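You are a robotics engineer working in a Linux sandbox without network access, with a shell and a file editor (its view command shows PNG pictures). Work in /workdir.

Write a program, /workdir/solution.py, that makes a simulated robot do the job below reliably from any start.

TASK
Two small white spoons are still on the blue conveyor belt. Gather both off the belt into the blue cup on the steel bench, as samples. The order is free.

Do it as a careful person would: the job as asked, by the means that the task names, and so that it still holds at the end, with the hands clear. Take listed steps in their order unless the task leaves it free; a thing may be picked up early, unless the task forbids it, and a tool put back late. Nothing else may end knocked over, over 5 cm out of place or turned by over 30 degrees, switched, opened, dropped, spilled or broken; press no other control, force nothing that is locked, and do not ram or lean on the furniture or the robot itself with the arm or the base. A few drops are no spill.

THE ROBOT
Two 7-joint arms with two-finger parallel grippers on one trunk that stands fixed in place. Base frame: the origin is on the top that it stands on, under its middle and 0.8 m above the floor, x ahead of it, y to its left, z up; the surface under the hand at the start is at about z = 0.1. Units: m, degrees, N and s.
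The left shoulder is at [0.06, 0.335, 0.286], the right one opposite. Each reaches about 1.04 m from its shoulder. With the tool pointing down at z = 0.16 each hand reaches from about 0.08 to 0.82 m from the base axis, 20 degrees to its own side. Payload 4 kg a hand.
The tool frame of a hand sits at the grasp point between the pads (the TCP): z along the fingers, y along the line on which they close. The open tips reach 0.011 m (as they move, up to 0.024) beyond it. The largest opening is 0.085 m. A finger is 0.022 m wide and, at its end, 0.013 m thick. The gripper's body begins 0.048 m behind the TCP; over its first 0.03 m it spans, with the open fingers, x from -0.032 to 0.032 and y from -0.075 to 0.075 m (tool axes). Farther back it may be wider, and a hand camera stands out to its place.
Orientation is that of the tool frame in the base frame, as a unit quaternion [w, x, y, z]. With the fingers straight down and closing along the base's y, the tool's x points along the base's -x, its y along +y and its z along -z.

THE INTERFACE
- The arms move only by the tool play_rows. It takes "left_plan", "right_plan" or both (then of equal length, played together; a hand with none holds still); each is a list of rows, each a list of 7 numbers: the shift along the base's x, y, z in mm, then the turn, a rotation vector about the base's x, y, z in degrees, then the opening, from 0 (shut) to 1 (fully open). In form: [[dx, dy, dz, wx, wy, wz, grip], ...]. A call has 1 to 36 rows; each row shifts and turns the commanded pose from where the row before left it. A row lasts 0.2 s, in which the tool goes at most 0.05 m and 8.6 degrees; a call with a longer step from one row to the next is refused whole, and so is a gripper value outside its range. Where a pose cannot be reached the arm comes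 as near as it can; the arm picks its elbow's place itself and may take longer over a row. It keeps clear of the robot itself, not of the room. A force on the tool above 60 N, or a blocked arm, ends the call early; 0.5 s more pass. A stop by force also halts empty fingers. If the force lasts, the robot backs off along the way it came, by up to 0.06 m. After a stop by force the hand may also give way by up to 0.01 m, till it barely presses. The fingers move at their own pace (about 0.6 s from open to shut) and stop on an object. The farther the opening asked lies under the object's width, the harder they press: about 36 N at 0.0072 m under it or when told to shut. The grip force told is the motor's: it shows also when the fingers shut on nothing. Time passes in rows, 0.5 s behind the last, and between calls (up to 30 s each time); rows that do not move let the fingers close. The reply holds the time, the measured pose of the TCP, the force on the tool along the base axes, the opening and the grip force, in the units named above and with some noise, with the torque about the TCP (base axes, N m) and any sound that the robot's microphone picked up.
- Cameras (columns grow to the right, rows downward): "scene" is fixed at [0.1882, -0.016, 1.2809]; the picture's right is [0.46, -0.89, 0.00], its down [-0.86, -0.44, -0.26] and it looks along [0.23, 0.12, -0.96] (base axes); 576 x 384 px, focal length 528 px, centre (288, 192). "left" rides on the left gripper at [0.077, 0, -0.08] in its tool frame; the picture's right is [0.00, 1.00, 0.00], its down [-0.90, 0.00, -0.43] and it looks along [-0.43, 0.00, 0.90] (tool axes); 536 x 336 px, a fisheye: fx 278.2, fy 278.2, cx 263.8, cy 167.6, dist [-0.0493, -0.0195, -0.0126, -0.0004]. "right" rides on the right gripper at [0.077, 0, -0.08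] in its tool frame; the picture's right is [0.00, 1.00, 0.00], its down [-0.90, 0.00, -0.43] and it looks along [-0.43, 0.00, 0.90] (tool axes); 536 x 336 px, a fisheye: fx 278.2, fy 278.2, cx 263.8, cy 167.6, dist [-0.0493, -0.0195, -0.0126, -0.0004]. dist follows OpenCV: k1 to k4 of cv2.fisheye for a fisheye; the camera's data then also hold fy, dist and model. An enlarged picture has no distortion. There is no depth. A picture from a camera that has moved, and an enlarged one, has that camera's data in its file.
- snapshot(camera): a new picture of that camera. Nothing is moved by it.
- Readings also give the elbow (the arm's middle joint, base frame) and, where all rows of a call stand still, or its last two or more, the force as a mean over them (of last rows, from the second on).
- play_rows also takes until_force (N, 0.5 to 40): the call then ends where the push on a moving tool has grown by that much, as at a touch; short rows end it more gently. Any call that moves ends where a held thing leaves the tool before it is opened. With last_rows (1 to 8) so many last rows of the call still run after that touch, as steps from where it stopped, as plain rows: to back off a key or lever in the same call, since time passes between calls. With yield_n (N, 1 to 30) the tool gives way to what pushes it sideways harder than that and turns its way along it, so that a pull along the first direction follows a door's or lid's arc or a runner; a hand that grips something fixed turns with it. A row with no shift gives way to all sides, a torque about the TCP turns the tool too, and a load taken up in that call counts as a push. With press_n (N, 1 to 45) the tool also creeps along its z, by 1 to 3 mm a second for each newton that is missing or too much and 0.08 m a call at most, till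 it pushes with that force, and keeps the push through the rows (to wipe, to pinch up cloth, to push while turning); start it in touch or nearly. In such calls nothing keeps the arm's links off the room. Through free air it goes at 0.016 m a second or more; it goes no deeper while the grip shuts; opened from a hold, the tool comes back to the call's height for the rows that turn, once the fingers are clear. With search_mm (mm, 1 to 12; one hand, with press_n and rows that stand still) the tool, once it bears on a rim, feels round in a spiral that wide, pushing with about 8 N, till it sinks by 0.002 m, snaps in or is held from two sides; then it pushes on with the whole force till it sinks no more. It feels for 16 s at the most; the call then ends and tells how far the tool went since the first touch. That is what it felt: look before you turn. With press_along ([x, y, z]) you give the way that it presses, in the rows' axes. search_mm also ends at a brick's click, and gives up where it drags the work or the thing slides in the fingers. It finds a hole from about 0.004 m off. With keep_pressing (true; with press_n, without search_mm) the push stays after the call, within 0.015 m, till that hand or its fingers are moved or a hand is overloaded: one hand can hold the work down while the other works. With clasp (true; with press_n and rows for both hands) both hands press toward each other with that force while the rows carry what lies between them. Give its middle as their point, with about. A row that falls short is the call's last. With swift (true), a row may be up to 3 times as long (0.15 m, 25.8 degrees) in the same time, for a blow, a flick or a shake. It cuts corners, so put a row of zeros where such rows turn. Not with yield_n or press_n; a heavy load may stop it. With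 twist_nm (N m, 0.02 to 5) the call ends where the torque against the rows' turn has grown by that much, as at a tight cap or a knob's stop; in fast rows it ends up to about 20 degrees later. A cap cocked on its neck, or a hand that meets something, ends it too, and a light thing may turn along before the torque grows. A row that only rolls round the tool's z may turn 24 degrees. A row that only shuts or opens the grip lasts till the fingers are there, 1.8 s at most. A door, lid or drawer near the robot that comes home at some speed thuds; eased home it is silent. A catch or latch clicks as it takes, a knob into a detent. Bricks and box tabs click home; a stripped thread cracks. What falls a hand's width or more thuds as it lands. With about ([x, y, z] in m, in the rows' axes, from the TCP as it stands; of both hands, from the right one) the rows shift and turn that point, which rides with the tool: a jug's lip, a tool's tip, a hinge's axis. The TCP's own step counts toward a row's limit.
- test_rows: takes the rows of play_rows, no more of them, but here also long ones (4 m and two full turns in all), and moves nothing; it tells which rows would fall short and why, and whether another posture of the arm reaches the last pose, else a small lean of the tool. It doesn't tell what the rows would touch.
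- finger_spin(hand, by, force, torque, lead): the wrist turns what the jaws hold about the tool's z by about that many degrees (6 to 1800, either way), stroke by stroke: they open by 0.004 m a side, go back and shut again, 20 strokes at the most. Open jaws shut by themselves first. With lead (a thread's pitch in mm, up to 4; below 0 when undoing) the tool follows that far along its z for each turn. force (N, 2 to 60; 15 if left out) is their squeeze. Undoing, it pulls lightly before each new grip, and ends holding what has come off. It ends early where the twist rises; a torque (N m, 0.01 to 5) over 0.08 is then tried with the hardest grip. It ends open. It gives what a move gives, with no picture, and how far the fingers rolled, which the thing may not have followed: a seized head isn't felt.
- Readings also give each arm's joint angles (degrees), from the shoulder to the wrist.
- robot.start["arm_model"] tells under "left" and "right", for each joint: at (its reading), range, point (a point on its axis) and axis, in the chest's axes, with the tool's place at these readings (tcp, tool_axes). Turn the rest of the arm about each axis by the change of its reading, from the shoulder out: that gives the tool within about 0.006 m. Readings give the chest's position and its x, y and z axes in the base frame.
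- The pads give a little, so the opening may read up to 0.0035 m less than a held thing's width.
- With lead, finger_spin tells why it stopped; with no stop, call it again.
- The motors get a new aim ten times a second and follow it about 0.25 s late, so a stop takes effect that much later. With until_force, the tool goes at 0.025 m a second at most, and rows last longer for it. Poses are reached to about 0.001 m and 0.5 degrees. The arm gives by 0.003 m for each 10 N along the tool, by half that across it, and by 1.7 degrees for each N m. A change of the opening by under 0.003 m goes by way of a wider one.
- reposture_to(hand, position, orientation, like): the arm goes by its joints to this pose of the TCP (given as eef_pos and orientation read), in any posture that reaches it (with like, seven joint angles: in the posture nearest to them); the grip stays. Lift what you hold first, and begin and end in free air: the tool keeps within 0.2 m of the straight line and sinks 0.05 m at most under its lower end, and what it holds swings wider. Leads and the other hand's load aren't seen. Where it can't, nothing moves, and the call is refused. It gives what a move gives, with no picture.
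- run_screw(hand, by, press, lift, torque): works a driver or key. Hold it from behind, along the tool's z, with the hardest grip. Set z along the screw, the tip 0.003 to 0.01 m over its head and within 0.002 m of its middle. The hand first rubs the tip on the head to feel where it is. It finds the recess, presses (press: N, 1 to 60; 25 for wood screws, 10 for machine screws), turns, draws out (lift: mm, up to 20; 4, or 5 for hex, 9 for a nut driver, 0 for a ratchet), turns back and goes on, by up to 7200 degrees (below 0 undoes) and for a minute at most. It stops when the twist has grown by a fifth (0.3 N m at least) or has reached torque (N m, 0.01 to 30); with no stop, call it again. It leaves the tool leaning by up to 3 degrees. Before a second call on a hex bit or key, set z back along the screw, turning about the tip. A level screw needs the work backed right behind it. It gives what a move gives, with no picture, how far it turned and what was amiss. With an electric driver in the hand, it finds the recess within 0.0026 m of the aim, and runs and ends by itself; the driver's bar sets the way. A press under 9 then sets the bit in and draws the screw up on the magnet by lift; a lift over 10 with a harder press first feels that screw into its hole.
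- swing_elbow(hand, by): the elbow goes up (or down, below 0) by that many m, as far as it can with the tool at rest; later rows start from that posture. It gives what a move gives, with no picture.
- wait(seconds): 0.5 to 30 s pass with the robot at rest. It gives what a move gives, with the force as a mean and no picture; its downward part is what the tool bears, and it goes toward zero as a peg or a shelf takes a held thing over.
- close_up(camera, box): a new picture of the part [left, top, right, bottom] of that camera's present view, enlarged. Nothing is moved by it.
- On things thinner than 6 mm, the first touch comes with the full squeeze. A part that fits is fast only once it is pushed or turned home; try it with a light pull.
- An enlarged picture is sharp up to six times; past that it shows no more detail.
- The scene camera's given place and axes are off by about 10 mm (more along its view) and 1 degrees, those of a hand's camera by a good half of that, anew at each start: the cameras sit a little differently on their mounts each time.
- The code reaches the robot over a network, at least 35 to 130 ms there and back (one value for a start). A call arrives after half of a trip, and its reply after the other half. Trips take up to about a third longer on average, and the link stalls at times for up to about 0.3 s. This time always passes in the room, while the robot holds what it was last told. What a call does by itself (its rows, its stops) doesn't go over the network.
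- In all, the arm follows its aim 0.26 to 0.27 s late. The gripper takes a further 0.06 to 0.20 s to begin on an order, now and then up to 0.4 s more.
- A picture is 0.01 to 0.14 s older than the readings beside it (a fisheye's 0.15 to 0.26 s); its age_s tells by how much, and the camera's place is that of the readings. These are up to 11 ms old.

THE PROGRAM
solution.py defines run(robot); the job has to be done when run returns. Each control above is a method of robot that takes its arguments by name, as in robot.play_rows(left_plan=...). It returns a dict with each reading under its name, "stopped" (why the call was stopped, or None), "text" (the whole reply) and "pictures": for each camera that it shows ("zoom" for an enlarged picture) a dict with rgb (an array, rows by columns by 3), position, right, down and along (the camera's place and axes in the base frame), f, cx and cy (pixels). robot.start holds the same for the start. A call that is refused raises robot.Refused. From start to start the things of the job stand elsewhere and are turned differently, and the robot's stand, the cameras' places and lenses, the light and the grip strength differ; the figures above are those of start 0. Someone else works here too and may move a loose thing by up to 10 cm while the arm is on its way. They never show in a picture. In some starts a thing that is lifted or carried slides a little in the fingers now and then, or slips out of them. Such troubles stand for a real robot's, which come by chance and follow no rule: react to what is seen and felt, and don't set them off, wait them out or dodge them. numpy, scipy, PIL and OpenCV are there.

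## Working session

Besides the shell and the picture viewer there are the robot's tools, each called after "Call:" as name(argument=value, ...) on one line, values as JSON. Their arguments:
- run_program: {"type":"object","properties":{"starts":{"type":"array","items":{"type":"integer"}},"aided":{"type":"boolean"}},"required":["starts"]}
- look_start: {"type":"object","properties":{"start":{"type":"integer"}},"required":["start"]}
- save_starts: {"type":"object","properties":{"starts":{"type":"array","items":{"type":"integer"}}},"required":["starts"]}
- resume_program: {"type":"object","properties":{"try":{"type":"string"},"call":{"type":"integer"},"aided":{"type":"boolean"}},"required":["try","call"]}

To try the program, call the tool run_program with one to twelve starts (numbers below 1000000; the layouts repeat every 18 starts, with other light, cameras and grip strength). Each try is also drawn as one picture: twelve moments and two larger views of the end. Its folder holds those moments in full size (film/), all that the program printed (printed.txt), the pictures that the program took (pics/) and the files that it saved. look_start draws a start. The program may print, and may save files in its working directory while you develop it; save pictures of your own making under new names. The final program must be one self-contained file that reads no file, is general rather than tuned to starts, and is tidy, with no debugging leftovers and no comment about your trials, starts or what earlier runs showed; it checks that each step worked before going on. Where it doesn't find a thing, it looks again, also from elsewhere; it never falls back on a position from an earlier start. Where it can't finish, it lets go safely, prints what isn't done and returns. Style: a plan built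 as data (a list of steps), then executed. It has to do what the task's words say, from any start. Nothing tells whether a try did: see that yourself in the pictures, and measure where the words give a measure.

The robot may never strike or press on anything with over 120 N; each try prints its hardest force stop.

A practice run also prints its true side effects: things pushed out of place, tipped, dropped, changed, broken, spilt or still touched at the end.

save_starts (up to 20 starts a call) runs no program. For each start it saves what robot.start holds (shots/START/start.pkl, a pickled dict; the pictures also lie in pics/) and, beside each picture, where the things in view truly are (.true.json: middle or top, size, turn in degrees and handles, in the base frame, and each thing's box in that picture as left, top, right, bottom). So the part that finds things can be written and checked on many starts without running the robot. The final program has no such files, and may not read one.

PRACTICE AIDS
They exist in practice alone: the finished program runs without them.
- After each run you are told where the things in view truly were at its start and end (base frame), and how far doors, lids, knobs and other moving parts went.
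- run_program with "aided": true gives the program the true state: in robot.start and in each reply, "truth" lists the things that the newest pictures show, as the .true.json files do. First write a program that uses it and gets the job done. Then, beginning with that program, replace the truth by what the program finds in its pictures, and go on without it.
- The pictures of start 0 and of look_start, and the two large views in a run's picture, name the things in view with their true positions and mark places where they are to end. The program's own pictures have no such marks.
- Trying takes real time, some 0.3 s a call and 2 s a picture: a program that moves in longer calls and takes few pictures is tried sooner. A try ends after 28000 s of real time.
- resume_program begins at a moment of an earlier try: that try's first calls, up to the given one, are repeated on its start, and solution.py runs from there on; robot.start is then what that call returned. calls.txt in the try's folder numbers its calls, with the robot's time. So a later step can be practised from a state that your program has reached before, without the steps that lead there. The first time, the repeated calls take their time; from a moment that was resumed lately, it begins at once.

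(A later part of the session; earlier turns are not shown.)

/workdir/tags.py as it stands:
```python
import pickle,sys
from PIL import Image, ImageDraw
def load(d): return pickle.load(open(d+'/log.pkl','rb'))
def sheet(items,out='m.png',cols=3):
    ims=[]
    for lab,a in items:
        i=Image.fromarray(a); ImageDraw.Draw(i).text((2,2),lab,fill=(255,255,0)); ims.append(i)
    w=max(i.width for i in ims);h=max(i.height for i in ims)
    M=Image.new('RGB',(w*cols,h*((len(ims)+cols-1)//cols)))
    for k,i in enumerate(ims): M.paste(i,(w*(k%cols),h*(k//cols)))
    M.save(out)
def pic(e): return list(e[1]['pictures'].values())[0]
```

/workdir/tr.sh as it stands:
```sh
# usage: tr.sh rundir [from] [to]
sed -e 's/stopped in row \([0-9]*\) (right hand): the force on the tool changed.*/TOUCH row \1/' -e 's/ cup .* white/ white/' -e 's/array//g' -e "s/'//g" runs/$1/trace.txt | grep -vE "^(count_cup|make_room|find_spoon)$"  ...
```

```bash
cd /workdir && W=260 sh tr.sh 015_start7 1 6; python - <<'E'
import pickle
for s in range(18):
    d=pickle.load(open(f'shots/{s}/start.pkl','rb'))
    print(s,d['left_eef_pos'],d['left_orientation'],d['left_joint angles'],d['right_eef_pos'],d['right_joint angles'][6])
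E
```

```text
park_spare_arm
   test: left hand would fall short: row 1 (row 1: joint 6 at its end (1 is at the shoulder); short by 0.034 m and 0.0 degrees; another posture of the arm reaches the last pose)
   test: left hand would fall short: row 1 (row 1: joint 6 at its end (1 is at the shoulder); short by 0.034 m and 0.0 degrees; another posture of the arm reaches the last pose)
   test: left hand would fall short: row 1 (row 1: joint 6 at its end (1 is at the shoulder); short by 0.034 m and 0.0 degrees; another posture of the arm reaches the last pose)
  HITCH no place to park was in reach
  end park_spare_arm cpu 0.0 leads [] white None in 0
0 [0.412, 0.2042, 0.2998] [0.0, 0.0, 1.0, 0.0] [-1.3, 11.6, -25.3, 96.2, 5.1, 73.4, 154.9] [0.4383, -0.139, 0.3333] 140.9
1 [0.4268, 0.1709, 0.3357] [0.0, 0.0, 1.0, 0.0] [0.0, 14.7, -30.5, 86.4, 7.5, 81.0, 149.1] [0.4246, -0.1769, 0.3346] 142.5
2 [0.3932, 0.238, 0.3079] [0.0, 0.0, 1.0, 0.0] [-6.5, 7.2, -24.5, 99.4, 3.1, 74.0, 161.3] [0.4958, -0.2233, 0.3095] 141.1
3 [0.3563, 0.1205, 0.3739] [0.0, 0.0, 1.0, 0.0] [11.6, 8.3, -27.7, 86.3, 3.8, 86.4, 140.8] [0.4208, -0.1856, 0.3497] 146.5
4 [0.4257, 0.1737, 0.349] [0.0, 0.0, 1.0, 0.0] [-9.8, 16.4, -44.3, 84.3, 11.4, 84.0, 145.5] [0.4763, -0.2613, 0.3131] 146.5
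5 [0.4531, -0.079, 0.3205] [0.0, 0.0, 1.0, -0.001] [41.5, 37.4, -10.4, 51.4, 6.3, 91.5, 130.4] [0.3761, -0.4752, 0.3587] -152.2
6 [0.508, 0.1935, 0.2861] [0.0, 0.0, 1.0, 0.0] [-12.3, 30.3, -48.3, 80.3, 22.6, 79.3, 143.8] [0.4608, -0.2879, 0.3091] 142.5
7 [0.5418, -0.0403, 0.3252] [0.0, 0.0, 1.0, 0.0] [34.5, 45.5, -9.9, 35.3, 7.1, 99.5, 139.7] [0.4664, -0.5079, 0.3157] -142.3
8 [0.5432, -0.0184, 0.3267] [0.0, 0.0, 1.0, 0.0] [32.3, 42.9, -9.9, 40.1, 6.7, 97.4, 141.3] [0.3866, -0.559, 0.3481] -139.1
9 [0.3306, 0.1794, 0.368] [0.0, 0.0, 1.0, 0.0] [26.8, -0.4, -2.0, 95.7, 0.0, 84.7, 151.2] [0.4415, -0.1279, 0.3219] 140.2
10 [0.3479, 0.1431, 0.3877] [0.0, 0.0, 1.0, 0.0] [11.4, 5.0, -23.7, 86.9, 2.0, 88.5, 145.0] [0.4904, -0.2345, 0.3221] 141.0
11 [0.4276, 0.1693, 0.3478] [0.0, 0.0, 1.0, 0.0] [-9.5, 17.2, -45.2, 83.9, 12.2, 84.0, 144.3] [0.4292, -0.1654, 0.3036] 142.5
12 [0.4332, 0.1538, 0.3127] [0.0, 0.0, 1.0, 0.0] [4.1, 16.9, -28.3, 87.6, 8.1, 77.5, 146.8] [0.4127, -0.2031, 0.3353] 142.9
13 [0.455, -0.0675, 0.3926] [0.0, 0.0, 1.0, 0.0] [46.5, 37.6, 4.1, 37.2, -2.6, 105.3, 136.1] [0.3931, -0.6091, 0.2925] -135.9
14 [0.43, 0.1627, 0.3382] [0.0, 0.0, 1.0, 0.0] [-9.9, 18.8, -47.7, 84.5, 13.9, 82.8, 142.1] [0.4247, -0.1758, 0.3728] 142.4
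15 [0.4344, 0.3264, 0.3677] [0.001, 0.001, 1.0, 0.0] [59.8, 18.8, 82.5, 87.9, -18.7, 89.5, -157.6] [0.4529, -0.0792, 0.3738] 141.5
16 [0.3839, 0.2527, 0.3803] [0.0, 0.0, 1.0, 0.0] [131.9, -40.4, 65.7, 91.8, 37.5, 104.0, 118.1] [0.355, -0.1248, 0.3837] 141.2
17 [0.4226, 0.182, 0.3172] [0.0, 0.0, 1.0, 0.0] [-8.2, 15.5, -39.5, 90.4, 10.0, 77.7, 147.6] [0.4415, -0.1286, 0.2965] 138.5
```

```bash
cd /workdir && sh tr.sh 015_start6 | wc -l; sh tr.sh 015_start6 | grep -n -E "HITCH|test:" | cut -c1-200 | head -40
```

```text
332
34:   test: right hand would fall short: row 11, 12, 13 (row 11: the arm would meet the other arm; short by 0.041 m and 0.0 degrees; no clear posture reaches the last pose from here; it does wi
35:   test: right hand would fall short: row 12, 13, 14 (row 12: the arm would meet the other arm; short by 0.037 m and 0.0 degrees; no clear posture reaches the last pose from here; it does wi
36:   test: right hand would fall short: row 10, 11, 12, 13 (row 10: the arm would meet the other arm; short by 0.013 m and 0.0 degrees; no clear posture reaches the last pose from here; it doe
37:   test: right hand would fall short: row 13, 14, 15 (row 13: the arm would meet the other arm; short by 0.028 m and 0.0 degrees; no clear posture reaches the last pose from here; it does wi
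38:   test: right hand would fall short: row 10, 11, 12, 13 (row 10: the arm would meet the other arm; short by 0.012 m and 0.0 degrees; no clear posture reaches the last pose from here; it doe
39:   test: right hand would fall short: row 14, 15, 16 (row 14: the arm would meet the other arm; short by 0.011 m and 0.0 degrees; no clear posture reaches the last pose from here; it does wi
40:   test: right hand would fall short: row 12, 13, 14 (row 12: the arm would meet the other arm; short by 0.07 m and 0.0 degrees; another posture of the arm reaches the last pose)
41:   test: right hand would fall short: row 16, 17 (row 16: the arm would meet the other arm; short by 0.034 m and 0.0 degrees; no clear posture reaches the last pose from here; it does with t
69:   test: right hand would fall short: row 13, 14, 15 (row 13: the arm would meet the other arm; short by 0.032 m and 0.0 degrees; no clear posture reaches the last pose from here; it does wi
70:   test: right hand would fall short: row 13, 14, 15 (row 13: the arm would meet the other arm; short by 0.028 m and 0.0 degrees; no clear posture reaches the last pose from here; it does wi
71:   test: right hand would fall short: row 13, 14, 15 (row 13: the arm would meet the robots body; short by 0.045 m and 0.0 degrees; no clear posture reaches the last pose from here; it does 
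72:   test: right hand would fall short: row 14, 15, 16 (row 14: the arm would meet the other arm; short by 0.056 m and 0.0 degrees; no clear posture reaches the last pose from here; it does wi
73:   test: right hand would fall short: row 13, 14, 15 (row 13: the arm would meet the robots body; short by 0.046 m and 0.0 degrees; no clear posture reaches the last pose from here; it does 
74:   test: right hand would fall short: row 15, 16, 17 (row 15: the arm would meet the other arm; short by 0.04 m and 0.0 degrees; no clear posture reaches the last pose from here; it does wit
75:   test: right hand would fall short: row 13, 14, 15 (row 13: the arm would meet the other arm; short by 0.035 m and 0.0 degrees; no clear posture reaches the last pose from here; it does wi
76:   test: right hand would fall short: row 16, 17, 18 (row 16: the arm would meet the other arm; short by 0.017 m and 0.0 degrees; no clear posture reaches the last pose from here; it does wi
77:   test: right hand would fall short: row 13, 14, 15 (row 13: the arm would meet the other arm; short by 0.013 m and 0.0 degrees; another posture of the arm reaches the last pose)
79:  HITCH the spoon slipped out of the fingers
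105:  HITCH the spoon lies where the fingers cannot get at it
112:  HITCH the spoon lies where the fingers cannot get at it
119:  HITCH the spoon lies where the fingers cannot get at it
167:  HITCH the hand did not get there (stopped in row 12 (right hand): the arm was blocked (forearm on something outside); the commanded pose is now the measured one)
169:  HITCH the hand did not get there (stopped in row 12 (right hand): the arm was blocked (forearm on something outside); the commanded pose is now the measured one)
192:  HITCH the hand did not get there (out of reach)
194:  HITCH the hand did not get there (out of reach)
196:  HITCH the hand did not get there (out of reach)
219:  HITCH the hand did not get there (out of reach)
221:  HITCH the hand did not get there (out of reach)
223:  HITCH the hand did not get there (out of reach)
246:  HITCH the hand did not get there (out of reach)
248:  HITCH the hand did not get there (out of reach)
250:  HITCH the hand did not get there (out of reach)
273:  HITCH the hand did not get there (stopped in row 17 (right hand): the arm was blocked (forearm on something outside); the commanded pose is now the measured one)
275:  HITCH the hand did not get there (stopped in row 17 (right hand): the arm was blocked (forearm on something outside); the commanded pose is now the measured one)
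298:  HITCH the hand did not get there (out of reach)
300:  HITCH the hand did not get there (out of reach)
302:  HITCH the hand did not get there (out of reach)
325:  HITCH the hand did not get there (out of reach)
327:  HITCH the hand did not get there (out of reach)
329:  HITCH the hand did not get there (out of reach)
```

View /workdir/runs/015_start6/film.png

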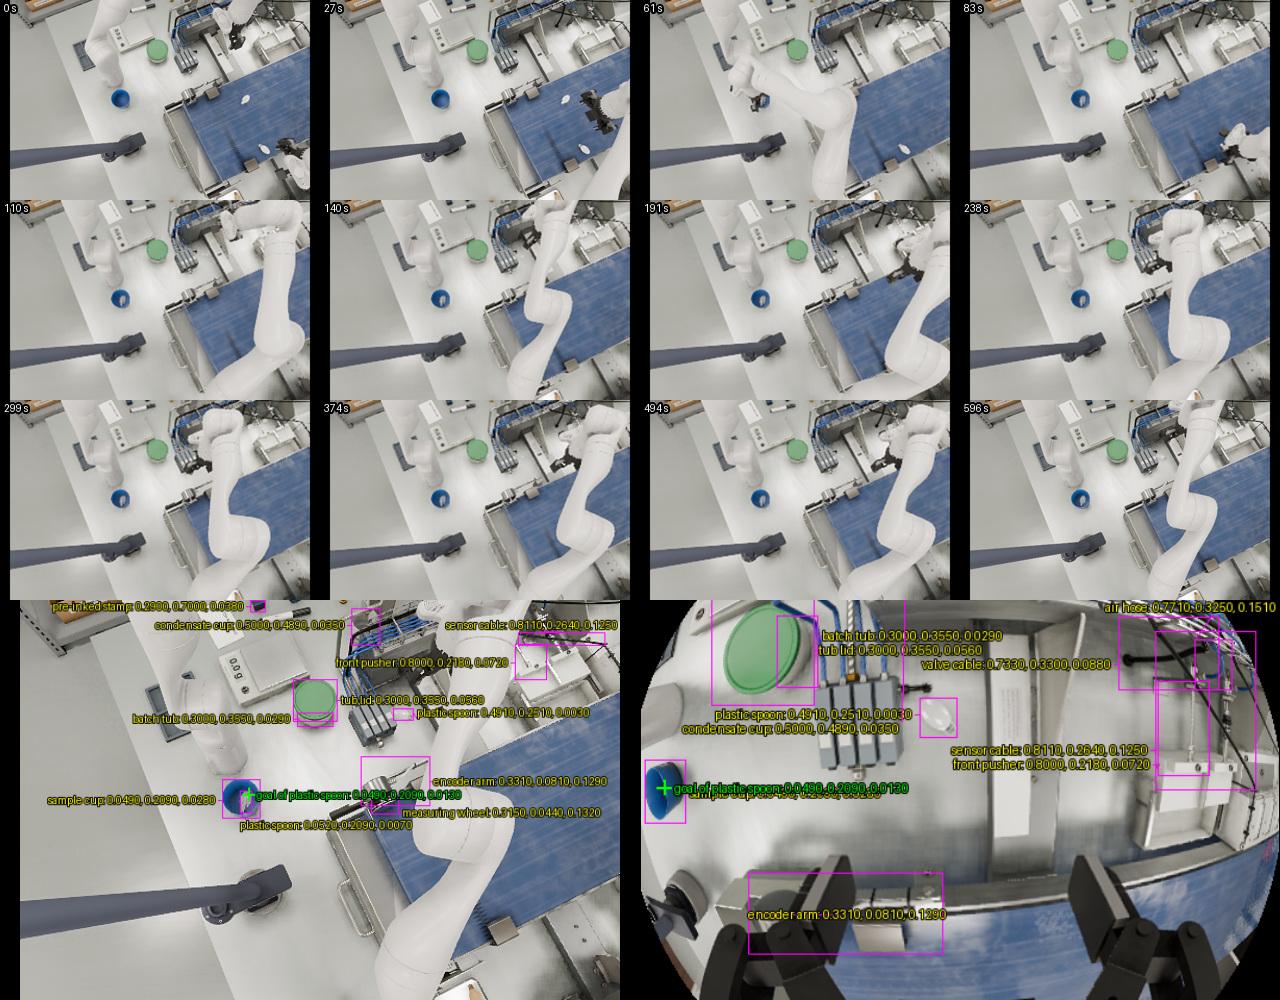

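```bash
cd /workdir && sh tr.sh 015_start6 1 175 | grep -v "test:" | cut -c1-210
```

```text
park_spare_arm
   3.8 l n15 [0.3038, 0.6264, 0.4197] w 0.0849 j7 159.4 F [0.1, 0.2, -0.4]  
  end park_spare_arm cpu 0.0 leads [] white None in 0
locate_belt
   snap 1 scene [([0.538, -0.038, 0.103], 22.0, 180), ([0.049, 0.209, 0.028], -163.0, 0), ([0.501, -0.252, 0.103], -67.0, 0)]
  end locate_belt cpu 1.3 leads [] white None in 0
survey_belt
   8.1 r n10 [0.4156, -0.1768, 0.3014] w 0.085 j7 98.8 F [-0.3, -0.4, 0.3]  
   snap 2 right [([0.538, -0.038, 0.103], 22.0, 180), ([0.049, 0.209, 0.028], -163.0, 0), ([0.501, -0.252, 0.103], -67.0, 0)]
   15.1 r n12 [0.5005, -0.0198, 0.299] w 0.085 j7 38.5 F [-0.3, -0.4, -0.5]  
   snap 3 right [([0.538, -0.038, 0.103], 22.0, 180), ([0.049, 0.209, 0.028], -163.0, 0), ([0.501, -0.252, 0.103], -67.0, 0)]
   22.6 r n16 [0.4956, -0.1337, 0.3004] w 0.085 j7 -32.4 F [0.7, 0.8, 0.8]  
   snap 4 right [([0.538, -0.038, 0.103], 22.0, 180), ([0.049, 0.209, 0.028], -163.0, 0), ([0.501, -0.252, 0.103], -67.0, 0)]
  end survey_belt cpu 10.6 leads [0.502 -0.251 292 z0.1 U 0.90, 0.539 -0.034 22 z0.1 D 0.92, 0.580 -0.309 291 z0.1 D 0.63] white None in 0 [ 0.292  0.055 -0.289] [-0.0023  0.0028 -0.0037 -0.
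find_cup
   snap 5 scene [([0.538, -0.038, 0.103], 22.0, 180), ([0.049, 0.209, 0.028], -163.0, 0), ([0.501, -0.252, 0.103], -67.0, 0)]
   31.0 r n17 [0.0336, 0.1354, 0.209] w 0.085 j7 -26.5 F [0.2, -0.1, 0.6]  
   snap 6 right [([0.538, -0.038, 0.103], 22.0, 180), ([0.049, 0.209, 0.028], -163.0, 0), ([0.501, -0.252, 0.103], -67.0, 0)]
  end find_cup cpu 0.2 leads [0.502 -0.251 292 z0.1 U 0.90, 0.539 -0.034 22 z0.1 D 0.92, 0.580 -0.309 291 z0.1 D 0.63] white 0.0 in 0
confirm (([ 0.539, -0.034]), 22, 0.1, 0.92)
   35.5 r n17 [0.555, -0.0793, 0.2001] w 0.085 j7 59.8 F [0.0, 0.3, 0.3]  
   snap 7 right [([0.538, -0.038, 0.103], 22.0, 180), ([0.049, 0.209, 0.028], -163.0, 0), ([0.501, -0.252, 0.103], -67.0, 0)]
  end confirm cpu 1.5 leads [0.536 -0.038 21 z0.1 D 0.93, 0.502 -0.251 292 z0.1 U 0.90, 0.580 -0.309 291 z0.1 D 0.63] white 0.0 in 0
grip_spoon
   38.8 r n4 [0.5312, -0.0404, 0.153] w 0.0612 j7 53.3 F [0.6, 0.1, 0.3]  
   40.6 r n6 [0.5294, -0.038, 0.1331] w 0.0612 j7 52.6 F [-0.9, 0.3, 0.0] {until_force: 5} 
   snap 8 right [([0.538, -0.038, 0.103], 22.0, 180), ([0.049, 0.209, 0.028], -163.0, 0), ([0.501, -0.252, 0.103], -67.0, 0)]
   43.2 r n11 [0.5314, -0.0374, 0.1186] w 0.0612 j7 51.0 F [0.2, 0.3, -0.2] {until_force: 3} TOUCH row 8
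   44.5 r n3 [0.5283, -0.0405, 0.1241] w 0.0612 j7 49.8 F [1.3, -0.9, -0.8]  
   46.2 r n3 [0.5285, -0.0399, 0.1262] w 0.0381 j7 49.5 F [0.8, 0.5, 3.1]  
   47.7 r n4 [0.5288, -0.041, 0.1435] w 0.0381 j7 50.7 F [-0.4, 0.3, -0.9]  
  end grip_spoon cpu 0.2 leads [0.502 -0.251 292 z0.1 U 0.90, 0.580 -0.309 291 z0.1 D 0.63] white 0.0 in 0
carry_spoon
   55.5 r n27 [0.0433, 0.2035, 0.0986] w 0.0377 j7 25.5 F [-0.3, 0.4, -0.2]  
   snap 9 right [([0.047, 0.209, 0.075], 60.0, 179), ([0.049, 0.209, 0.028], -163.0, 0), ([0.501, -0.252, 0.103], -67.0, 0)]
  end carry_spoon cpu 0.5 leads [0.502 -0.251 292 z0.1 U 0.90, 0.580 -0.309 291 z0.1 D 0.63] white 0.0 in 0
release_spoon
   58.0 r n8 [0.0473, 0.2026, 0.0818] w 0.0377 j7 24.7 F [-0.4, -1.2, 0.9] {until_force: 3} 
   snap 10 right [([0.052, 0.208, 0.058], 60.0, 179), ([0.049, 0.209, 0.028], -163.0, 0), ([0.501, -0.252, 0.103], -67.0, 0)]
   59.7 r n3 [0.0473, 0.2026, 0.0818] w 0.0443 j7 24.7 F [-0.7, -0.6, 0.6]  
   61.2 r n4 [0.047, 0.2018, 0.1022] w 0.0443 j7 25.7 F [-0.5, -0.1, 0.3]  
  end release_spoon cpu 0.1 leads [0.502 -0.251 292 z0.1 U 0.90, 0.580 -0.309 291 z0.1 D 0.63] white 0.0 in 0
   64.2 r n10 [0.05, 0.1483, 0.2106] w 0.0849 j7 -22.8 F [0.6, -0.5, 0.5]  
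   65.5 r n3 [0.0488, 0.1473, 0.2098] w 0.0849 j7 -23.3 F [-0.8, 0.4, 0.5]  
   snap 11 right [([0.052, 0.209, 0.007], 55.0, 180), ([0.049, 0.209, 0.028], -163.0, 0), ([0.501, -0.252, 0.103], -67.0, 0)]
  end count_cup cpu 1.0 leads [0.502 -0.251 292 z0.1 U 0.90, 0.580 -0.309 291 z0.1 D 0.63] white 0.97 in 1
confirm (([ 0.502, -0.251]), 292, 0.1, 0.9)
   71.3 r n19 [0.518, -0.2962, 0.2399] w 0.0853 j7 86.2 F [-0.2, -0.3, -0.3]  
   snap 12 right [([0.052, 0.209, 0.007], 55.0, 180), ([0.049, 0.209, 0.028], -163.0, 0), ([0.501, -0.252, 0.103], -67.0, 0)]
  end confirm cpu 1.4 leads [0.500 -0.252 293 z0.1 U 0.91, 0.580 -0.309 291 z0.1 D 0.63] white 0.97 in 1
grip_spoon
   74.2 r n3 [0.5011, -0.2571, 0.2337] w 0.043 j7 81.3 F [0.7, -0.1, 0.2]  
   75.7 r n4 [0.5066, -0.2541, 0.1353] w 0.043 j7 74.8 F [0.7, -0.5, 0.3]  
   snap 13 right [([0.052, 0.209, 0.007], 55.0, 180), ([0.049, 0.209, 0.028], -163.0, 0), ([0.501, -0.252, 0.103], -67.0, 0)]
   78.1 r n10 [0.5026, -0.2552, 0.1221] w 0.043 j7 73.9 F [-0.1, 0.8, 1.6] {until_force: 3} TOUCH row 7
   79.3 r n3 [0.5034, -0.2556, 0.1242] w 0.043 j7 73.7 F [0.0, 1.1, -0.4]  
   81.0 r n3 [0.5033, -0.2556, 0.1241] w 0.0248 j7 73.8 F [-0.9, 0.1, 0.3]  
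   82.8 r n5 [0.503, -0.2554, 0.1442] w 0.0248 j7 75.1 F [-0.2, 0.1, 0.3]  
  end grip_spoon cpu 0.2 leads [0.580 -0.309 291 z0.1 D 0.63] white 0.97 in 1
carry_spoon
   90.6 r n35 [0.3827, 0.1534, 0.1584] w 0.0 j7 -48.7 F [-3.4, 1.6, 0.2]  stopped in row 25 (right hand): the held thing left the tool; the comm heard: thud
  HITCH the spoon slipped out of the fingers
  end carry_spoon cpu 0.6 leads [0.580 -0.309 291 z0.1 D 0.63] white 0.97 in 1
   92.3 r n4 [0.3861, 0.1524, 0.2122] w 0.0 j7 -47.8 F [0.1, 0.4, 0.1]  
   95.4 r n12 [0.3862, 0.139, 0.2311] w 0.085 j7 20.1 F [-0.2, 0.4, -1.0]  
   96.7 r n3 [0.3868, 0.1391, 0.2284] w 0.085 j7 20.6 F [1.4, -1.0, 0.2]  
   snap 14 right [([0.052, 0.209, 0.007], 55.0, 180), ([0.049, 0.209, 0.028], -163.0, 0), ([0.517, 0.251, 0.003], 132.0, 0)]
confirm (([0.517, 0.249]), 132, 0.0, 0.77)
   102.2 r n9 [0.5159, 0.2246, 0.2405] w 0.085 j7 34.4 F [-0.2, 0.5, 0.6]  
   snap 15 right [([0.052, 0.209, 0.007], 55.0, 180), ([0.049, 0.209, 0.028], -163.0, 0), ([0.517, 0.251, 0.003], 132.0, 0)]
  end confirm cpu 1.6 leads [0.517 0.250 132 z0 U 0.73, 0.399 0.218 72 z0 U 0.52, 0.505 0.150 260 z0 D 0.53, 0.374 0.232 271 z0 D 0.59, 0.580 -0.309 291 z0.1 D 0.63] white 0.97 in 1
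slide_spoon
   106.2 r n4 [0.517, 0.2229, 0.305] w 0.085 j7 33.3 F [-0.2, 0.3, 0.0]  
   109.7 r n14 [0.5166, 0.2459, 0.3057] w 0.0 j7 121.3 F [1.4, 0.6, -0.4]  
   117.5 r n36 [0.5181, 0.2445, 0.1262] w 0.0 j7 119.3 F [-0.2, 0.5, -0.3] {until_force: 5} 
   121.8 r n18 [0.5172, 0.2459, 0.0448] w 0.0 j7 119.3 F [-0.6, 0.7, 0.1] {until_force: 5} 
   124.2 r n10 [0.5166, 0.2451, 0.0308] w 0.0 j7 119.3 F [0.7, -0.1, 0.4] {until_force: 3} TOUCH row 8
   126.7 r n9 [0.4867, 0.2468, 0.0307] w 0.0 j7 114.8 F [0.7, -0.9, 4.4] {press_n: 4} 
   128.1 r n4 [0.4854, 0.2466, 0.0438] w 0.0 j7 114.6 F [-0.3, -0.2, 0.2]  
confirm (([0.492, 0.252]), 133, 0.0, 0.73)
   130.9 r n8 [0.4895, 0.2491, 0.3168] w 0.0 j7 121.7 F [-0.5, 0.0, -0.2]  
   134.2 r n13 [0.4886, 0.2218, 0.3136] w 0.0851 j7 34.0 F [0.6, -0.9, -0.1]  
   135.7 r n4 [0.493, 0.2244, 0.2231] w 0.0851 j7 35.2 F [-1.1, 0.3, 0.0]  
   snap 16 right [([0.052, 0.209, 0.007], 55.0, 180), ([0.049, 0.209, 0.028], -163.0, 0), ([0.491, 0.251, 0.003], 131.0, 0)]
  end confirm cpu 1.3 leads [0.491 0.250 130 z0 U 0.76, 0.448 0.140 74 z0 U 0.50, 0.399 0.218 72 z0 U 0.52, 0.505 0.150 260 z0 D 0.53, 0.374 0.232 271 z0 D 0.59, 0.580 -0.309 291 z0.1 D 0.63
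  end slide_spoon cpu 1.9 leads [0.491 0.250 130 z0 U 0.76, 0.448 0.140 74 z0 U 0.50, 0.399 0.218 72 z0 U 0.52, 0.505 0.150 260 z0 D 0.53, 0.374 0.232 271 z0 D 0.59, 0.580 -0.309 291 z0.1 D 
slide_spoon
  HITCH the spoon lies where the fingers cannot get at it
  end slide_spoon cpu 0.4 leads [0.491 0.250 130 z0 U 0.76, 0.448 0.140 74 z0 U 0.50, 0.399 0.218 72 z0 U 0.52, 0.505 0.150 260 z0 D 0.53, 0.374 0.232 271 z0 D 0.59, 0.580 -0.309 291 z0.1 D 
confirm (([0.491, 0.25 ]), 130, 0.0, 0.76)
   139.9 r n8 [0.4996, 0.2251, 0.2237] w 0.0851 j7 54.5 F [0.4, -0.1, 0.4]  
   snap 17 right [([0.052, 0.209, 0.007], 55.0, 180), ([0.049, 0.209, 0.028], -163.0, 0), ([0.491, 0.251, 0.003], 131.0, 0)]
  end confirm cpu 1.5 leads [0.491 0.251 131 z0 U 0.76, 0.450 0.142 260 z0 D 0.52, 0.504 0.150 269 z0 D 0.54, 0.399 0.218 72 z0 U 0.52, 0.374 0.232 271 z0 D 0.59, 0.580 -0.309 291 z0.1 D 0.6
slide_spoon
  HITCH the spoon lies where the fingers cannot get at it
  end slide_spoon cpu 0.5 leads [0.491 0.251 131 z0 U 0.76, 0.450 0.142 260 z0 D 0.52, 0.504 0.150 269 z0 D 0.54, 0.399 0.218 72 z0 U 0.52, 0.374 0.232 271 z0 D 0.59, 0.580 -0.309 291 z0.1 D
confirm (([0.491, 0.251]), 132, 0.0, 0.76)
   144.3 r n7 [0.4948, 0.225, 0.2241] w 0.0851 j7 45.0 F [0.0, -0.3, 0.2]  
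   snap 18 right [([0.052, 0.209, 0.007], 55.0, 180), ([0.049, 0.209, 0.028], -163.0, 0), ([0.491, 0.251, 0.003], 131.0, 0)]
  end confirm cpu 1.6 leads [0.491 0.251 132 z0 U 0.79, 0.433 0.217 280 z0 D 0.50, 0.450 0.142 99 z0 U 0.56, 0.504 0.150 269 z0 D 0.54, 0.399 0.218 72 z0 U 0.52, 0.374 0.232 271 z0 D 0.59, 0
slide_spoon
  HITCH the spoon lies where the fingers cannot get at it
  end slide_spoon cpu 0.4 leads [0.491 0.251 132 z0 U 0.79, 0.433 0.217 280 z0 D 0.50, 0.450 0.142 99 z0 U 0.56, 0.504 0.150 269 z0 D 0.54, 0.399 0.218 72 z0 U 0.52, 0.374 0.232 271 z0 D 0.5
   148.7 r n7 [0.4924, 0.2349, 0.2289] w 0.0851 j7 34.6 F [0.1, 0.6, 0.1]  
   snap 19 right [([0.052, 0.209, 0.007], 55.0, 180), ([0.049, 0.209, 0.028], -163.0, 0), ([0.491, 0.251, 0.003], 131.0, 0)]
   153.3 r n8 [0.3875, 0.1401, 0.231] w 0.0851 j7 29.3 F [-0.2, -0.2, 0.7]  
   snap 20 right [([0.052, 0.209, 0.007], 55.0, 180), ([0.049, 0.209, 0.028], -163.0, 0), ([0.491, 0.251, 0.003], 131.0, 0)]
   157.6 r n7 [0.4785, 0.141, 0.2266] w 0.0851 j7 37.2 F [-0.9, 0.1, -0.4]  
   snap 21 right [([0.052, 0.209, 0.007], 55.0, 180), ([0.049, 0.209, 0.028], -163.0, 0), ([0.491, 0.251, 0.003], 131.0, 0)]
   162.8 r n7 [0.55, 0.0768, 0.2312] w 0.0851 j7 46.2 F [0.3, -0.1, -0.1]  
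   snap 22 right [([0.052, 0.209, 0.007], 55.0, 180), ([0.049, 0.209, 0.028], -163.0, 0), ([0.491, 0.251, 0.003], 131.0, 0)]
   167.9 r n8 [0.5447, -0.0221, 0.2302] w 0.0851 j7 51.8 F [1.1, -0.3, 0.1]  
   snap 23 right [([0.052, 0.209, 0.007], 55.0, 180), ([0.049, 0.209, 0.028], -163.0, 0), ([0.491, 0.251, 0.003], 131.0, 0)]
   173.0 r n7 [0.5268, -0.1175, 0.2312] w 0.0851 j7 58.9 F [0.2, -0.9, 0.3]  
   snap 24 right [([0.052, 0.209, 0.007], 55.0, 180), ([0.049, 0.209, 0.028], -163.0, 0), ([0.491, 0.251, 0.003], 131.0, 0)]
   176.7 r n8 [0.5139, -0.2118, 0.2312] w 0.0851 j7 69.4 F [-0.2, -0.1, 0.1]  
   snap 25 right [([0.052, 0.209, 0.007], 55.0, 180), ([0.049, 0.209, 0.028], -163.0, 0), ([0.491, 0.251, 0.003], 131.0, 0)]
   182.4 r n12 [0.4548, -0.1634, 0.2993] w 0.0851 j7 112.5 F [0.1, -0.5, -0.3]  
   snap 26 right [([0.052, 0.209, 0.007], 55.0, 180), ([0.049, 0.209, 0.028], -163.0, 0), ([0.491, 0.251, 0.003], 131.0, 0)]
   188.2 r n12 [0.5418, 0.001, 0.3007] w 0.0851 j7 50.6 F [-0.4, 0.1, -0.1]  
   snap 27 right [([0.052, 0.209, 0.007], 55.0, 180), ([0.049, 0.209, 0.028], -163.0, 0), ([0.491, 0.251, 0.003], 131.0, 0)]
   195.4 r n17 [0.537, -0.1188, 0.299] w 0.0851 j7 -22.7 F [0.0, 0.8, -0.3]  
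   snap 28 right [([0.052, 0.209, 0.007], 55.0, 180), ([0.049, 0.209, 0.028], -163.0, 0), ([0.491, 0.251, 0.003], 131.0, 0)]
confirm (([ 0.416, -0.264]), 180, 0.1, 0.66)
   202.6 r n17 [0.4152, -0.3083, 0.2363] w 0.0851 j7 84.7 F [-0.7, 0.1, -0.2]  
   snap 29 right [([0.052, 0.209, 0.007], 55.0, 180), ([0.049, 0.209, 0.028], -163.0, 0), ([0.491, 0.251, 0.003], 131.0, 0)]
  end confirm cpu 1.2 leads [0.381 -0.179 197 z0.1 U 0.66, 0.380 0.201 341 z0 U 0.54, 0.356 0.232 280 z0 D 0.60, 0.491 0.251 131 z0 U 0.80, 0.433 0.217 280 z0 D 0.50, 0.450 0.142 99 z0 U 0.5
confirm (([0.356, 0.232]), 280, 0.0, 0.6)
   208.1 r n16 [0.3541, 0.2034, 0.2228] w 0.0851 j7 22.2 F [-0.2, -0.4, -0.2]  
   snap 30 right [([0.052, 0.209, 0.007], 55.0, 180), ([0.049, 0.209, 0.028], -163.0, 0), ([0.491, 0.251, 0.003], 131.0, 0)]
  end confirm cpu 1.4 leads [0.363 0.145 329 z0 D 0.55, 0.458 0.219 259 z0 D 0.63, 0.381 -0.179 197 z0.1 U 0.66, 0.491 0.251 131 z0 U 0.80, 0.433 0.217 280 z0 D 0.50, 0.450 0.142 99 z0 U 0.5
confirm (([0.458, 0.219]), 259, 0.0, 0.63)
   212.0 r n8 [0.4619, 0.1921, 0.2225] w 0.0851 j7 33.1 F [0.7, 0.6, 0.2]  
   snap 31 right [([0.052, 0.209, 0.007], 55.0, 180), ([0.049, 0.209, 0.028], -163.0, 0), ([0.491, 0.251, 0.003], 131.0, 0)]
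  end confirm cpu 1.6 leads [0.474 0.302 192 z0 D 0.51, 0.359 0.222 280 z0 D 0.63, 0.491 0.251 132 z0 U 0.68, 0.363 0.145 329 z0 D 0.55, 0.381 -0.179 197 z0.1 U 0.66, 0.450 0.142 99 z0 U 0.5
confirm (([0.45 , 0.142]), 100, 0.0, 0.56)
   216.0 r n7 [0.4482, 0.117, 0.1869] w 0.0851 j7 32.9 F [0.4, -0.4, -0.2]  
   snap 32 right [([0.052, 0.209, 0.007], 55.0, 180), ([0.049, 0.209, 0.028], -163.0, 0), ([0.491, 0.251, 0.003], 131.0, 0)]
  end confirm cpu 1.0 leads [0.474 0.302 192 z0 D 0.51, 0.359 0.222 280 z0 D 0.63, 0.491 0.251 132 z0 U 0.68, 0.363 0.145 329 z0 D 0.55, 0.381 -0.179 197 z0.1 U 0.66, 0.504 0.150 269 z0 D 0.
confirm (([0.363, 0.145]), 330, 0.0, 0.55)
   219.4 r n7 [0.3646, 0.1173, 0.2075] w 0.0851 j7 25.8 F [0.3, 0.7, 0.8]  
   snap 33 right [([0.052, 0.209, 0.007], 55.0, 180), ([0.049, 0.209, 0.028], -163.0, 0), ([0.491, 0.251, 0.003], 131.0, 0)]
  end confirm cpu 1.1 leads [0.474 0.302 192 z0 D 0.51, 0.359 0.222 280 z0 D 0.63, 0.491 0.251 132 z0 U 0.68, 0.381 -0.179 197 z0.1 U 0.66, 0.504 0.150 269 z0 D 0.54, 0.580 -0.309 291 z0.1 D
confirm (([ 0.381, -0.179]), 198, 0.1, 0.66)
   224.5 r n14 [0.3328, -0.1938, 0.2045] w 0.0851 j7 -8.8 F [-0.6, 0.3, 0.0]  
   snap 34 right [([0.052, 0.209, 0.007], 55.0, 180), ([0.049, 0.209, 0.028], -163.0, 0), ([0.491, 0.251, 0.003], 131.0, 0)]
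  end confirm cpu 1.0 leads [0.474 0.302 192 z0 D 0.51, 0.359 0.222 280 z0 D 0.63, 0.491 0.251 132 z0 U 0.68, 0.504 0.150 269 z0 D 0.54, 0.580 -0.309 291 z0.1 D 0.63] white 0.97 in 1
confirm (([ 0.58 , -0.309]), 292, 0.1, 0.63)
   228.8 r n14 [0.5631, -0.3409, 0.2357] w 0.0851 j7 81.1 F [0.1, -0.2, -0.4]  stopped in row 12 (right hand): the arm was blocked (forearm on someth
  HITCH the hand did not get there (stopped in row 12 (right hand): the arm was blocked (forearm on something outside); the commanded pose is now the measured one)
  end confirm cpu 0.0 leads [0.474 0.302 192 z0 D 0.51, 0.359 0.222 280 z0 D 0.63, 0.491 0.251 132 z0 U 0.68, 0.504 0.150 269 z0 D 0.54, 0.580 -0.309 291 z0.1 D 0.63] white 0.97 in 1
  HITCH the hand did not get there (stopped in row 12 (right hand): the arm was blocked (forearm on something outside); the commanded pose is now the measured one)
   233.2 r n17 [0.4917, 0.2322, 0.2292] w 0.0851 j7 33.7 F [-0.1, 0.4, 0.1]  
   snap 35 right [([0.052, 0.209, 0.007], 55.0, 180), ([0.049, 0.209, 0.028], -163.0, 0), ([0.491, 0.251, 0.003], 131.0, 0)]
   237.8 r n8 [0.387, 0.1382, 0.2307] w 0.0851 j7 27.7 F [0.1, -0.1, -0.6]  
   snap 36 right [([0.052, 0.209, 0.007], 55.0, 180), ([0.049, 0.209, 0.028], -163.0, 0), ([0.491, 0.251, 0.003], 131.0, 0)]
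   242.2 r n7 [0.483, 0.1437, 0.2286] w 0.0851 j7 36.4 F [0.6, 0.1, -0.5]  
   snap 37 right [([0.052, 0.209, 0.007], 55.0, 180), ([0.049, 0.209, 0.028], -163.0, 0), ([0.491, 0.251, 0.003], 131.0, 0)]
```

```bash
cd /workdir && python - <<'E'
from tags import *
L=load('runs/015_start6')
sheet([(str(i),pic(L[i])['rgb']) for i in (15,16,19,31)],cols=2)
for i in (33,34,35): print(i,L[i][2]['right_elbow'],L[i][2]['right_joint angles'],L[i][2]['right_eef_pos'])
E
ls runs/015_start6 runs/015_start6/film; grep -n "blocked" runs/015_start6/calls.txt | head -3
```

```text
33 [0.2404, -0.1522, 0.621] [45.5, 37.5, -18.4, 73.8, 11.6, 70.7, 25.8] [0.3646, 0.1173, 0.2075]
34 [0.1107, -0.3107, 0.7023] [25.5, 7.3, -1.1, 119.6, 0.4, 53.0, -8.8] [0.3328, -0.1938, 0.2045]
35 [0.2987, -0.0621, 0.5024] [49.4, 59.2, -15.3, 25.7, 13.7, 88.9, 33.7] [0.4917, 0.2322, 0.2292]
runs/015_start6:
calls.txt
film
film.png
log.pkl
pics
printed.txt
solution.py
trace.txt

runs/015_start6/film:
00_0s.png
01_27s.png
02_61s.png
03_83s.png
04_110s.png
05_140s.png
06_191s.png
07_238s.png
08_299s.png
09_374s.png
10_494s.png
11_596s.png
```

View /workdir/m.png

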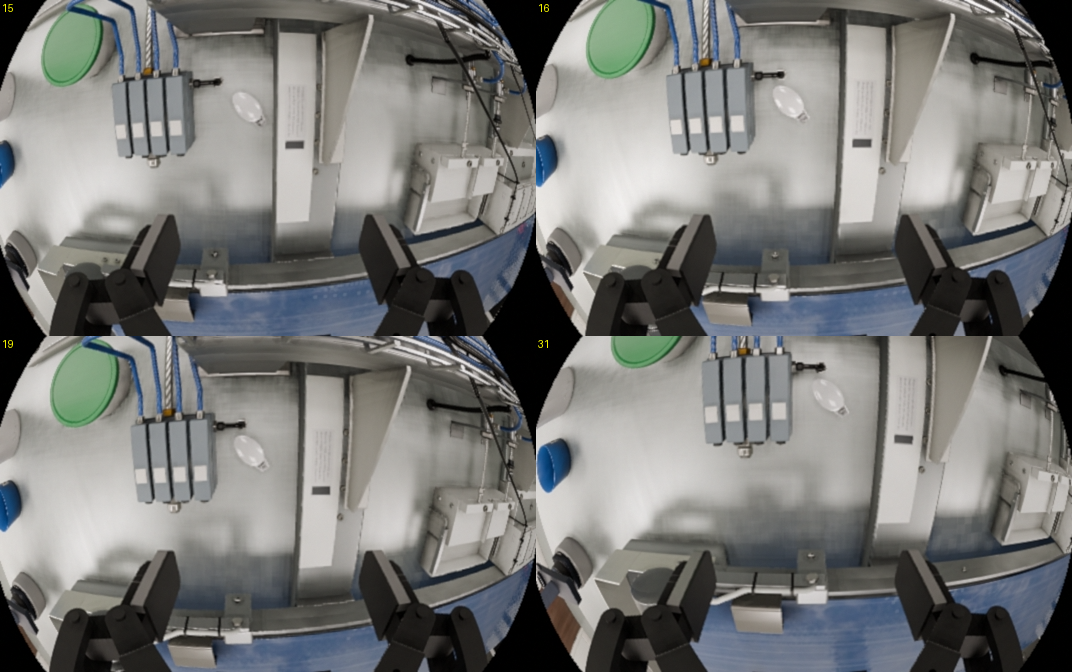

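```bash
cd /workdir && python - <<'E'
from tags import *
import numpy as np
L=load('runs/015_start6')
S=[pickle.load(open(f'shots/{s}/start.pkl','rb')) for s in (6,7,13)]
sheet([(str(i),pic(L[i])['rgb']) for i in (2,12,28)]+[('s',s['pictures']['right']['rgb']) for s in S],cols=2)
E
sh tr.sh 015_start6 | grep -B3 -E "forearm" | grep -E "^ +[0-9]|confirm" | cut -c1-150; grep -n "blocked" -i runs/015_start6/calls.txt | head; sed -n 1,3p runs/015_start6/calls.txt | cut -c1-300
```

```text
  end confirm cpu 1.0 leads [0.474 0.302 192 z0 D 0.51, 0.359 0.222 280 z0 D 0.63, 0.491 0.251 132 z0 U 0.68, 0.504 0.150 269 z0 D 0.54, 0.580 -0.309 
confirm (([ 0.58 , -0.309]), 292, 0.1, 0.63)
   228.8 r n14 [0.5631, -0.3409, 0.2357] w 0.0851 j7 81.1 F [0.1, -0.2, -0.4]  stopped in row 12 (right hand): the arm was blocked (forearm on someth
  end confirm cpu 0.0 leads [0.474 0.302 192 z0 D 0.51, 0.359 0.222 280 z0 D 0.63, 0.491 0.251 132 z0 U 0.68, 0.504 0.150 269 z0 D 0.54, 0.580 -0.309 
   467.4 r n16 [0.5357, -0.1124, 0.3004] w 0.0851 j7 -24.3 F [-0.4, 0.8, -0.6]  
confirm (([ 0.591, -0.312]), 103, 0.1, 0.65)
   475.8 r n17 [0.5945, -0.3348, 0.2409] w 0.0851 j7 88.6 F [0.3, 0.1, 0.0]  stopped in row 17 (right hand): the arm was blocked (forearm on someth
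  end confirm cpu 0.0 leads [0.425 0.099 205 z0 D 0.51, 0.356 0.232 280 z0 D 0.66, 0.450 0.141 257 z0 D 0.53, 0.416 -0.264 179 z0.1 U 0.68, 0.380 0.20
1 0.1 s test_rows
2 3.8 s play_rows
3 4.0 s snapshot
```

View /workdir/m.png

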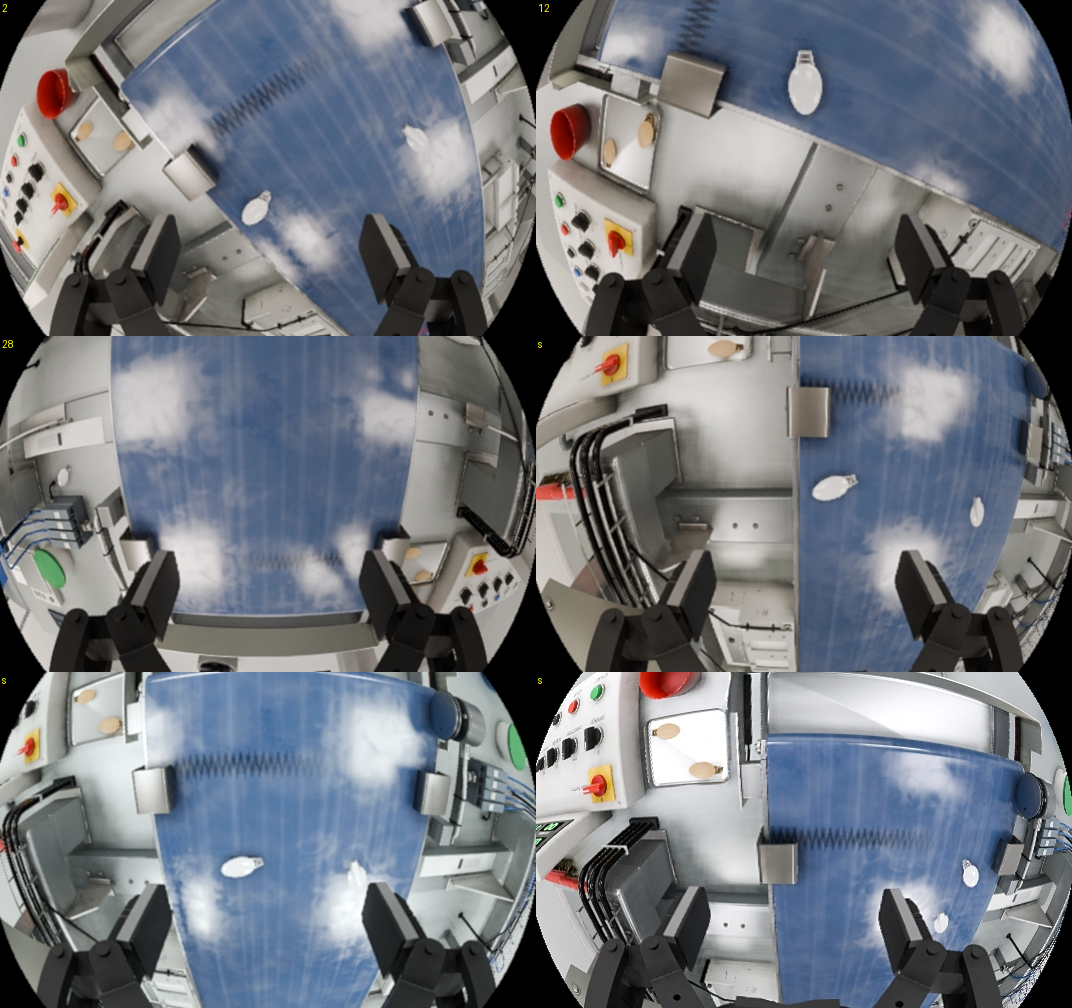

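```bash
cd /workdir && python - <<'E'
from tags import *
import numpy as np
S={s:pickle.load(open(f'shots/{s}/start.pkl','rb')) for s in range(18)}
for s in S: p=S[s]['pictures']['scene']; print(s,np.round(p['position'],2),np.round(p['along'],2))
sheet([(str(s),S[s]['pictures']['scene']['rgb']) for s in (0,6,13,15,16,9)],cols=2)
E
```

```text
0 [ 0.19 -0.02  1.28] [ 0.23  0.12 -0.96]
1 [0.33 0.04 1.03] [-0.1  -0.07 -0.99]
2 [0.25 0.1  0.92] [ 0.25 -0.12 -0.96]
3 [ 0.22 -0.03  1.12] [ 0.1   0.04 -0.99]
4 [-0.05  0.1   1.01] [ 0.32 -0.09 -0.94]
5 [-0.   -0.12  1.1 ] [ 0.29 -0.11 -0.95]
6 [ 0.08 -0.11  1.11] [ 0.1   0.21 -0.97]
7 [ 0.18 -0.06  1.1 ] [ 0.16 -0.14 -0.98]
8 [ 0.19 -0.3   1.13] [ 0.11  0.14 -0.98]
9 [0.12 0.04 1.07] [ 0.11  0.02 -0.99]
10 [ 0.03 -0.15  1.01] [ 0.29  0.28 -0.91]
11 [ 0.11 -0.05  0.97] [ 0.22  0.18 -0.96]
12 [0.19 0.15 1.08] [ 0.1  -0.21 -0.97]
13 [ 0.01 -0.27  1.11] [ 0.35  0.2  -0.91]
14 [0.02 0.25 1.44] [ 0.16 -0.2  -0.97]
15 [-0.04 -0.02  0.99] [ 0.36  0.19 -0.91]
16 [-0.02  0.25  0.98] [ 0.34 -0.23 -0.91]
17 [-0.12  0.11  0.98] [ 0.37 -0.09 -0.93]
```

View /workdir/m.png

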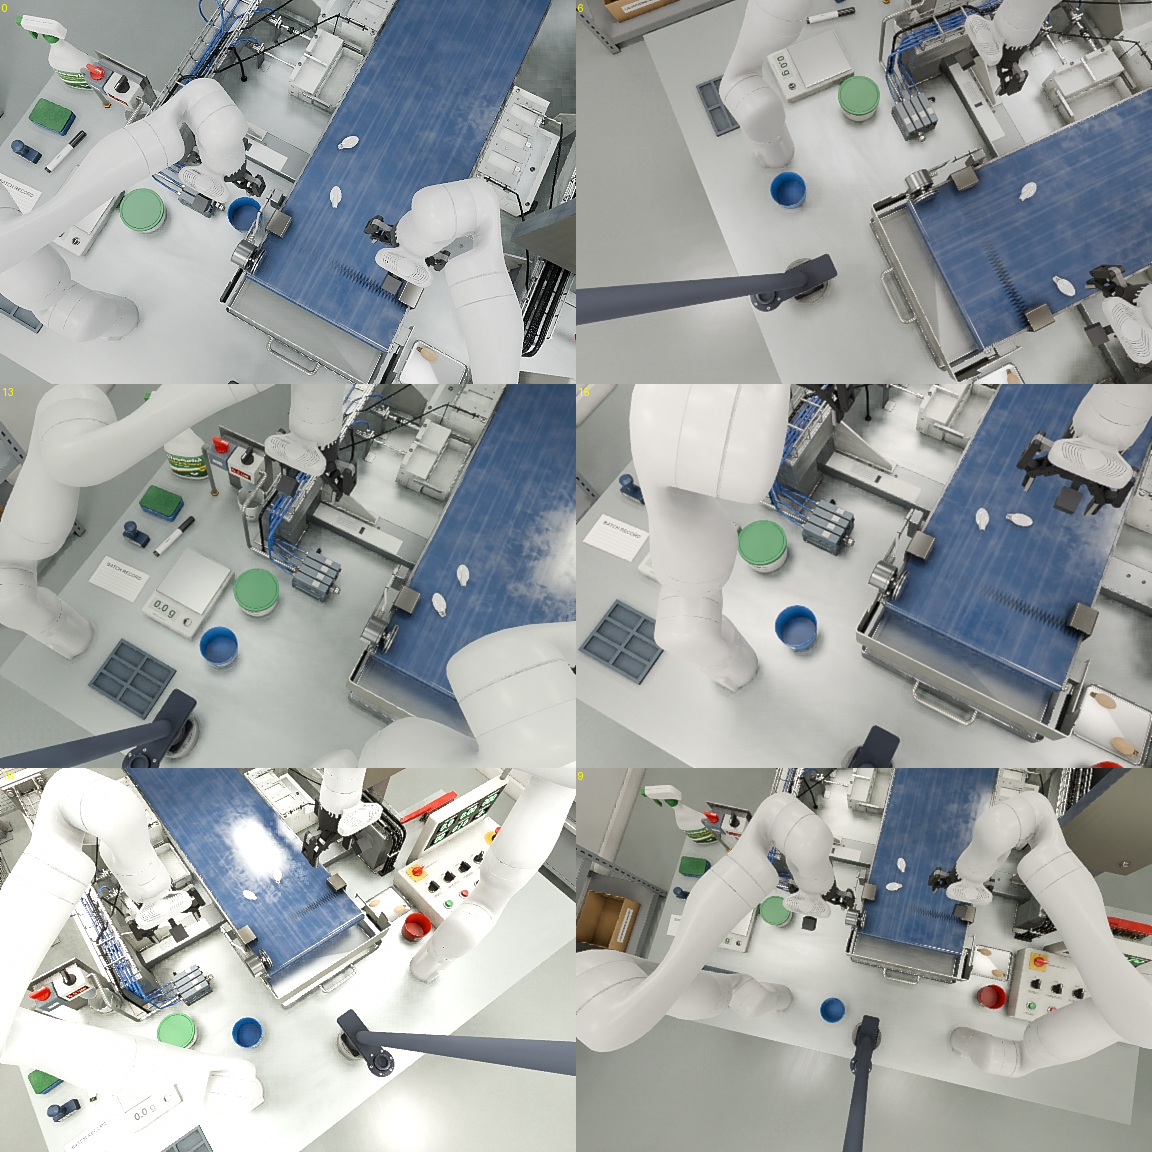

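```bash
cd /workdir && python - <<'E'
from tags import *
import numpy as np
S={s:pickle.load(open(f'shots/{s}/start.pkl','rb')) for s in range(18)}
sheet([(str(s),S[s]['pictures']['scene']['rgb']) for s in (1,2,3,4,12,14,17,11)],cols=2)
E
```

```text
(no output)
```

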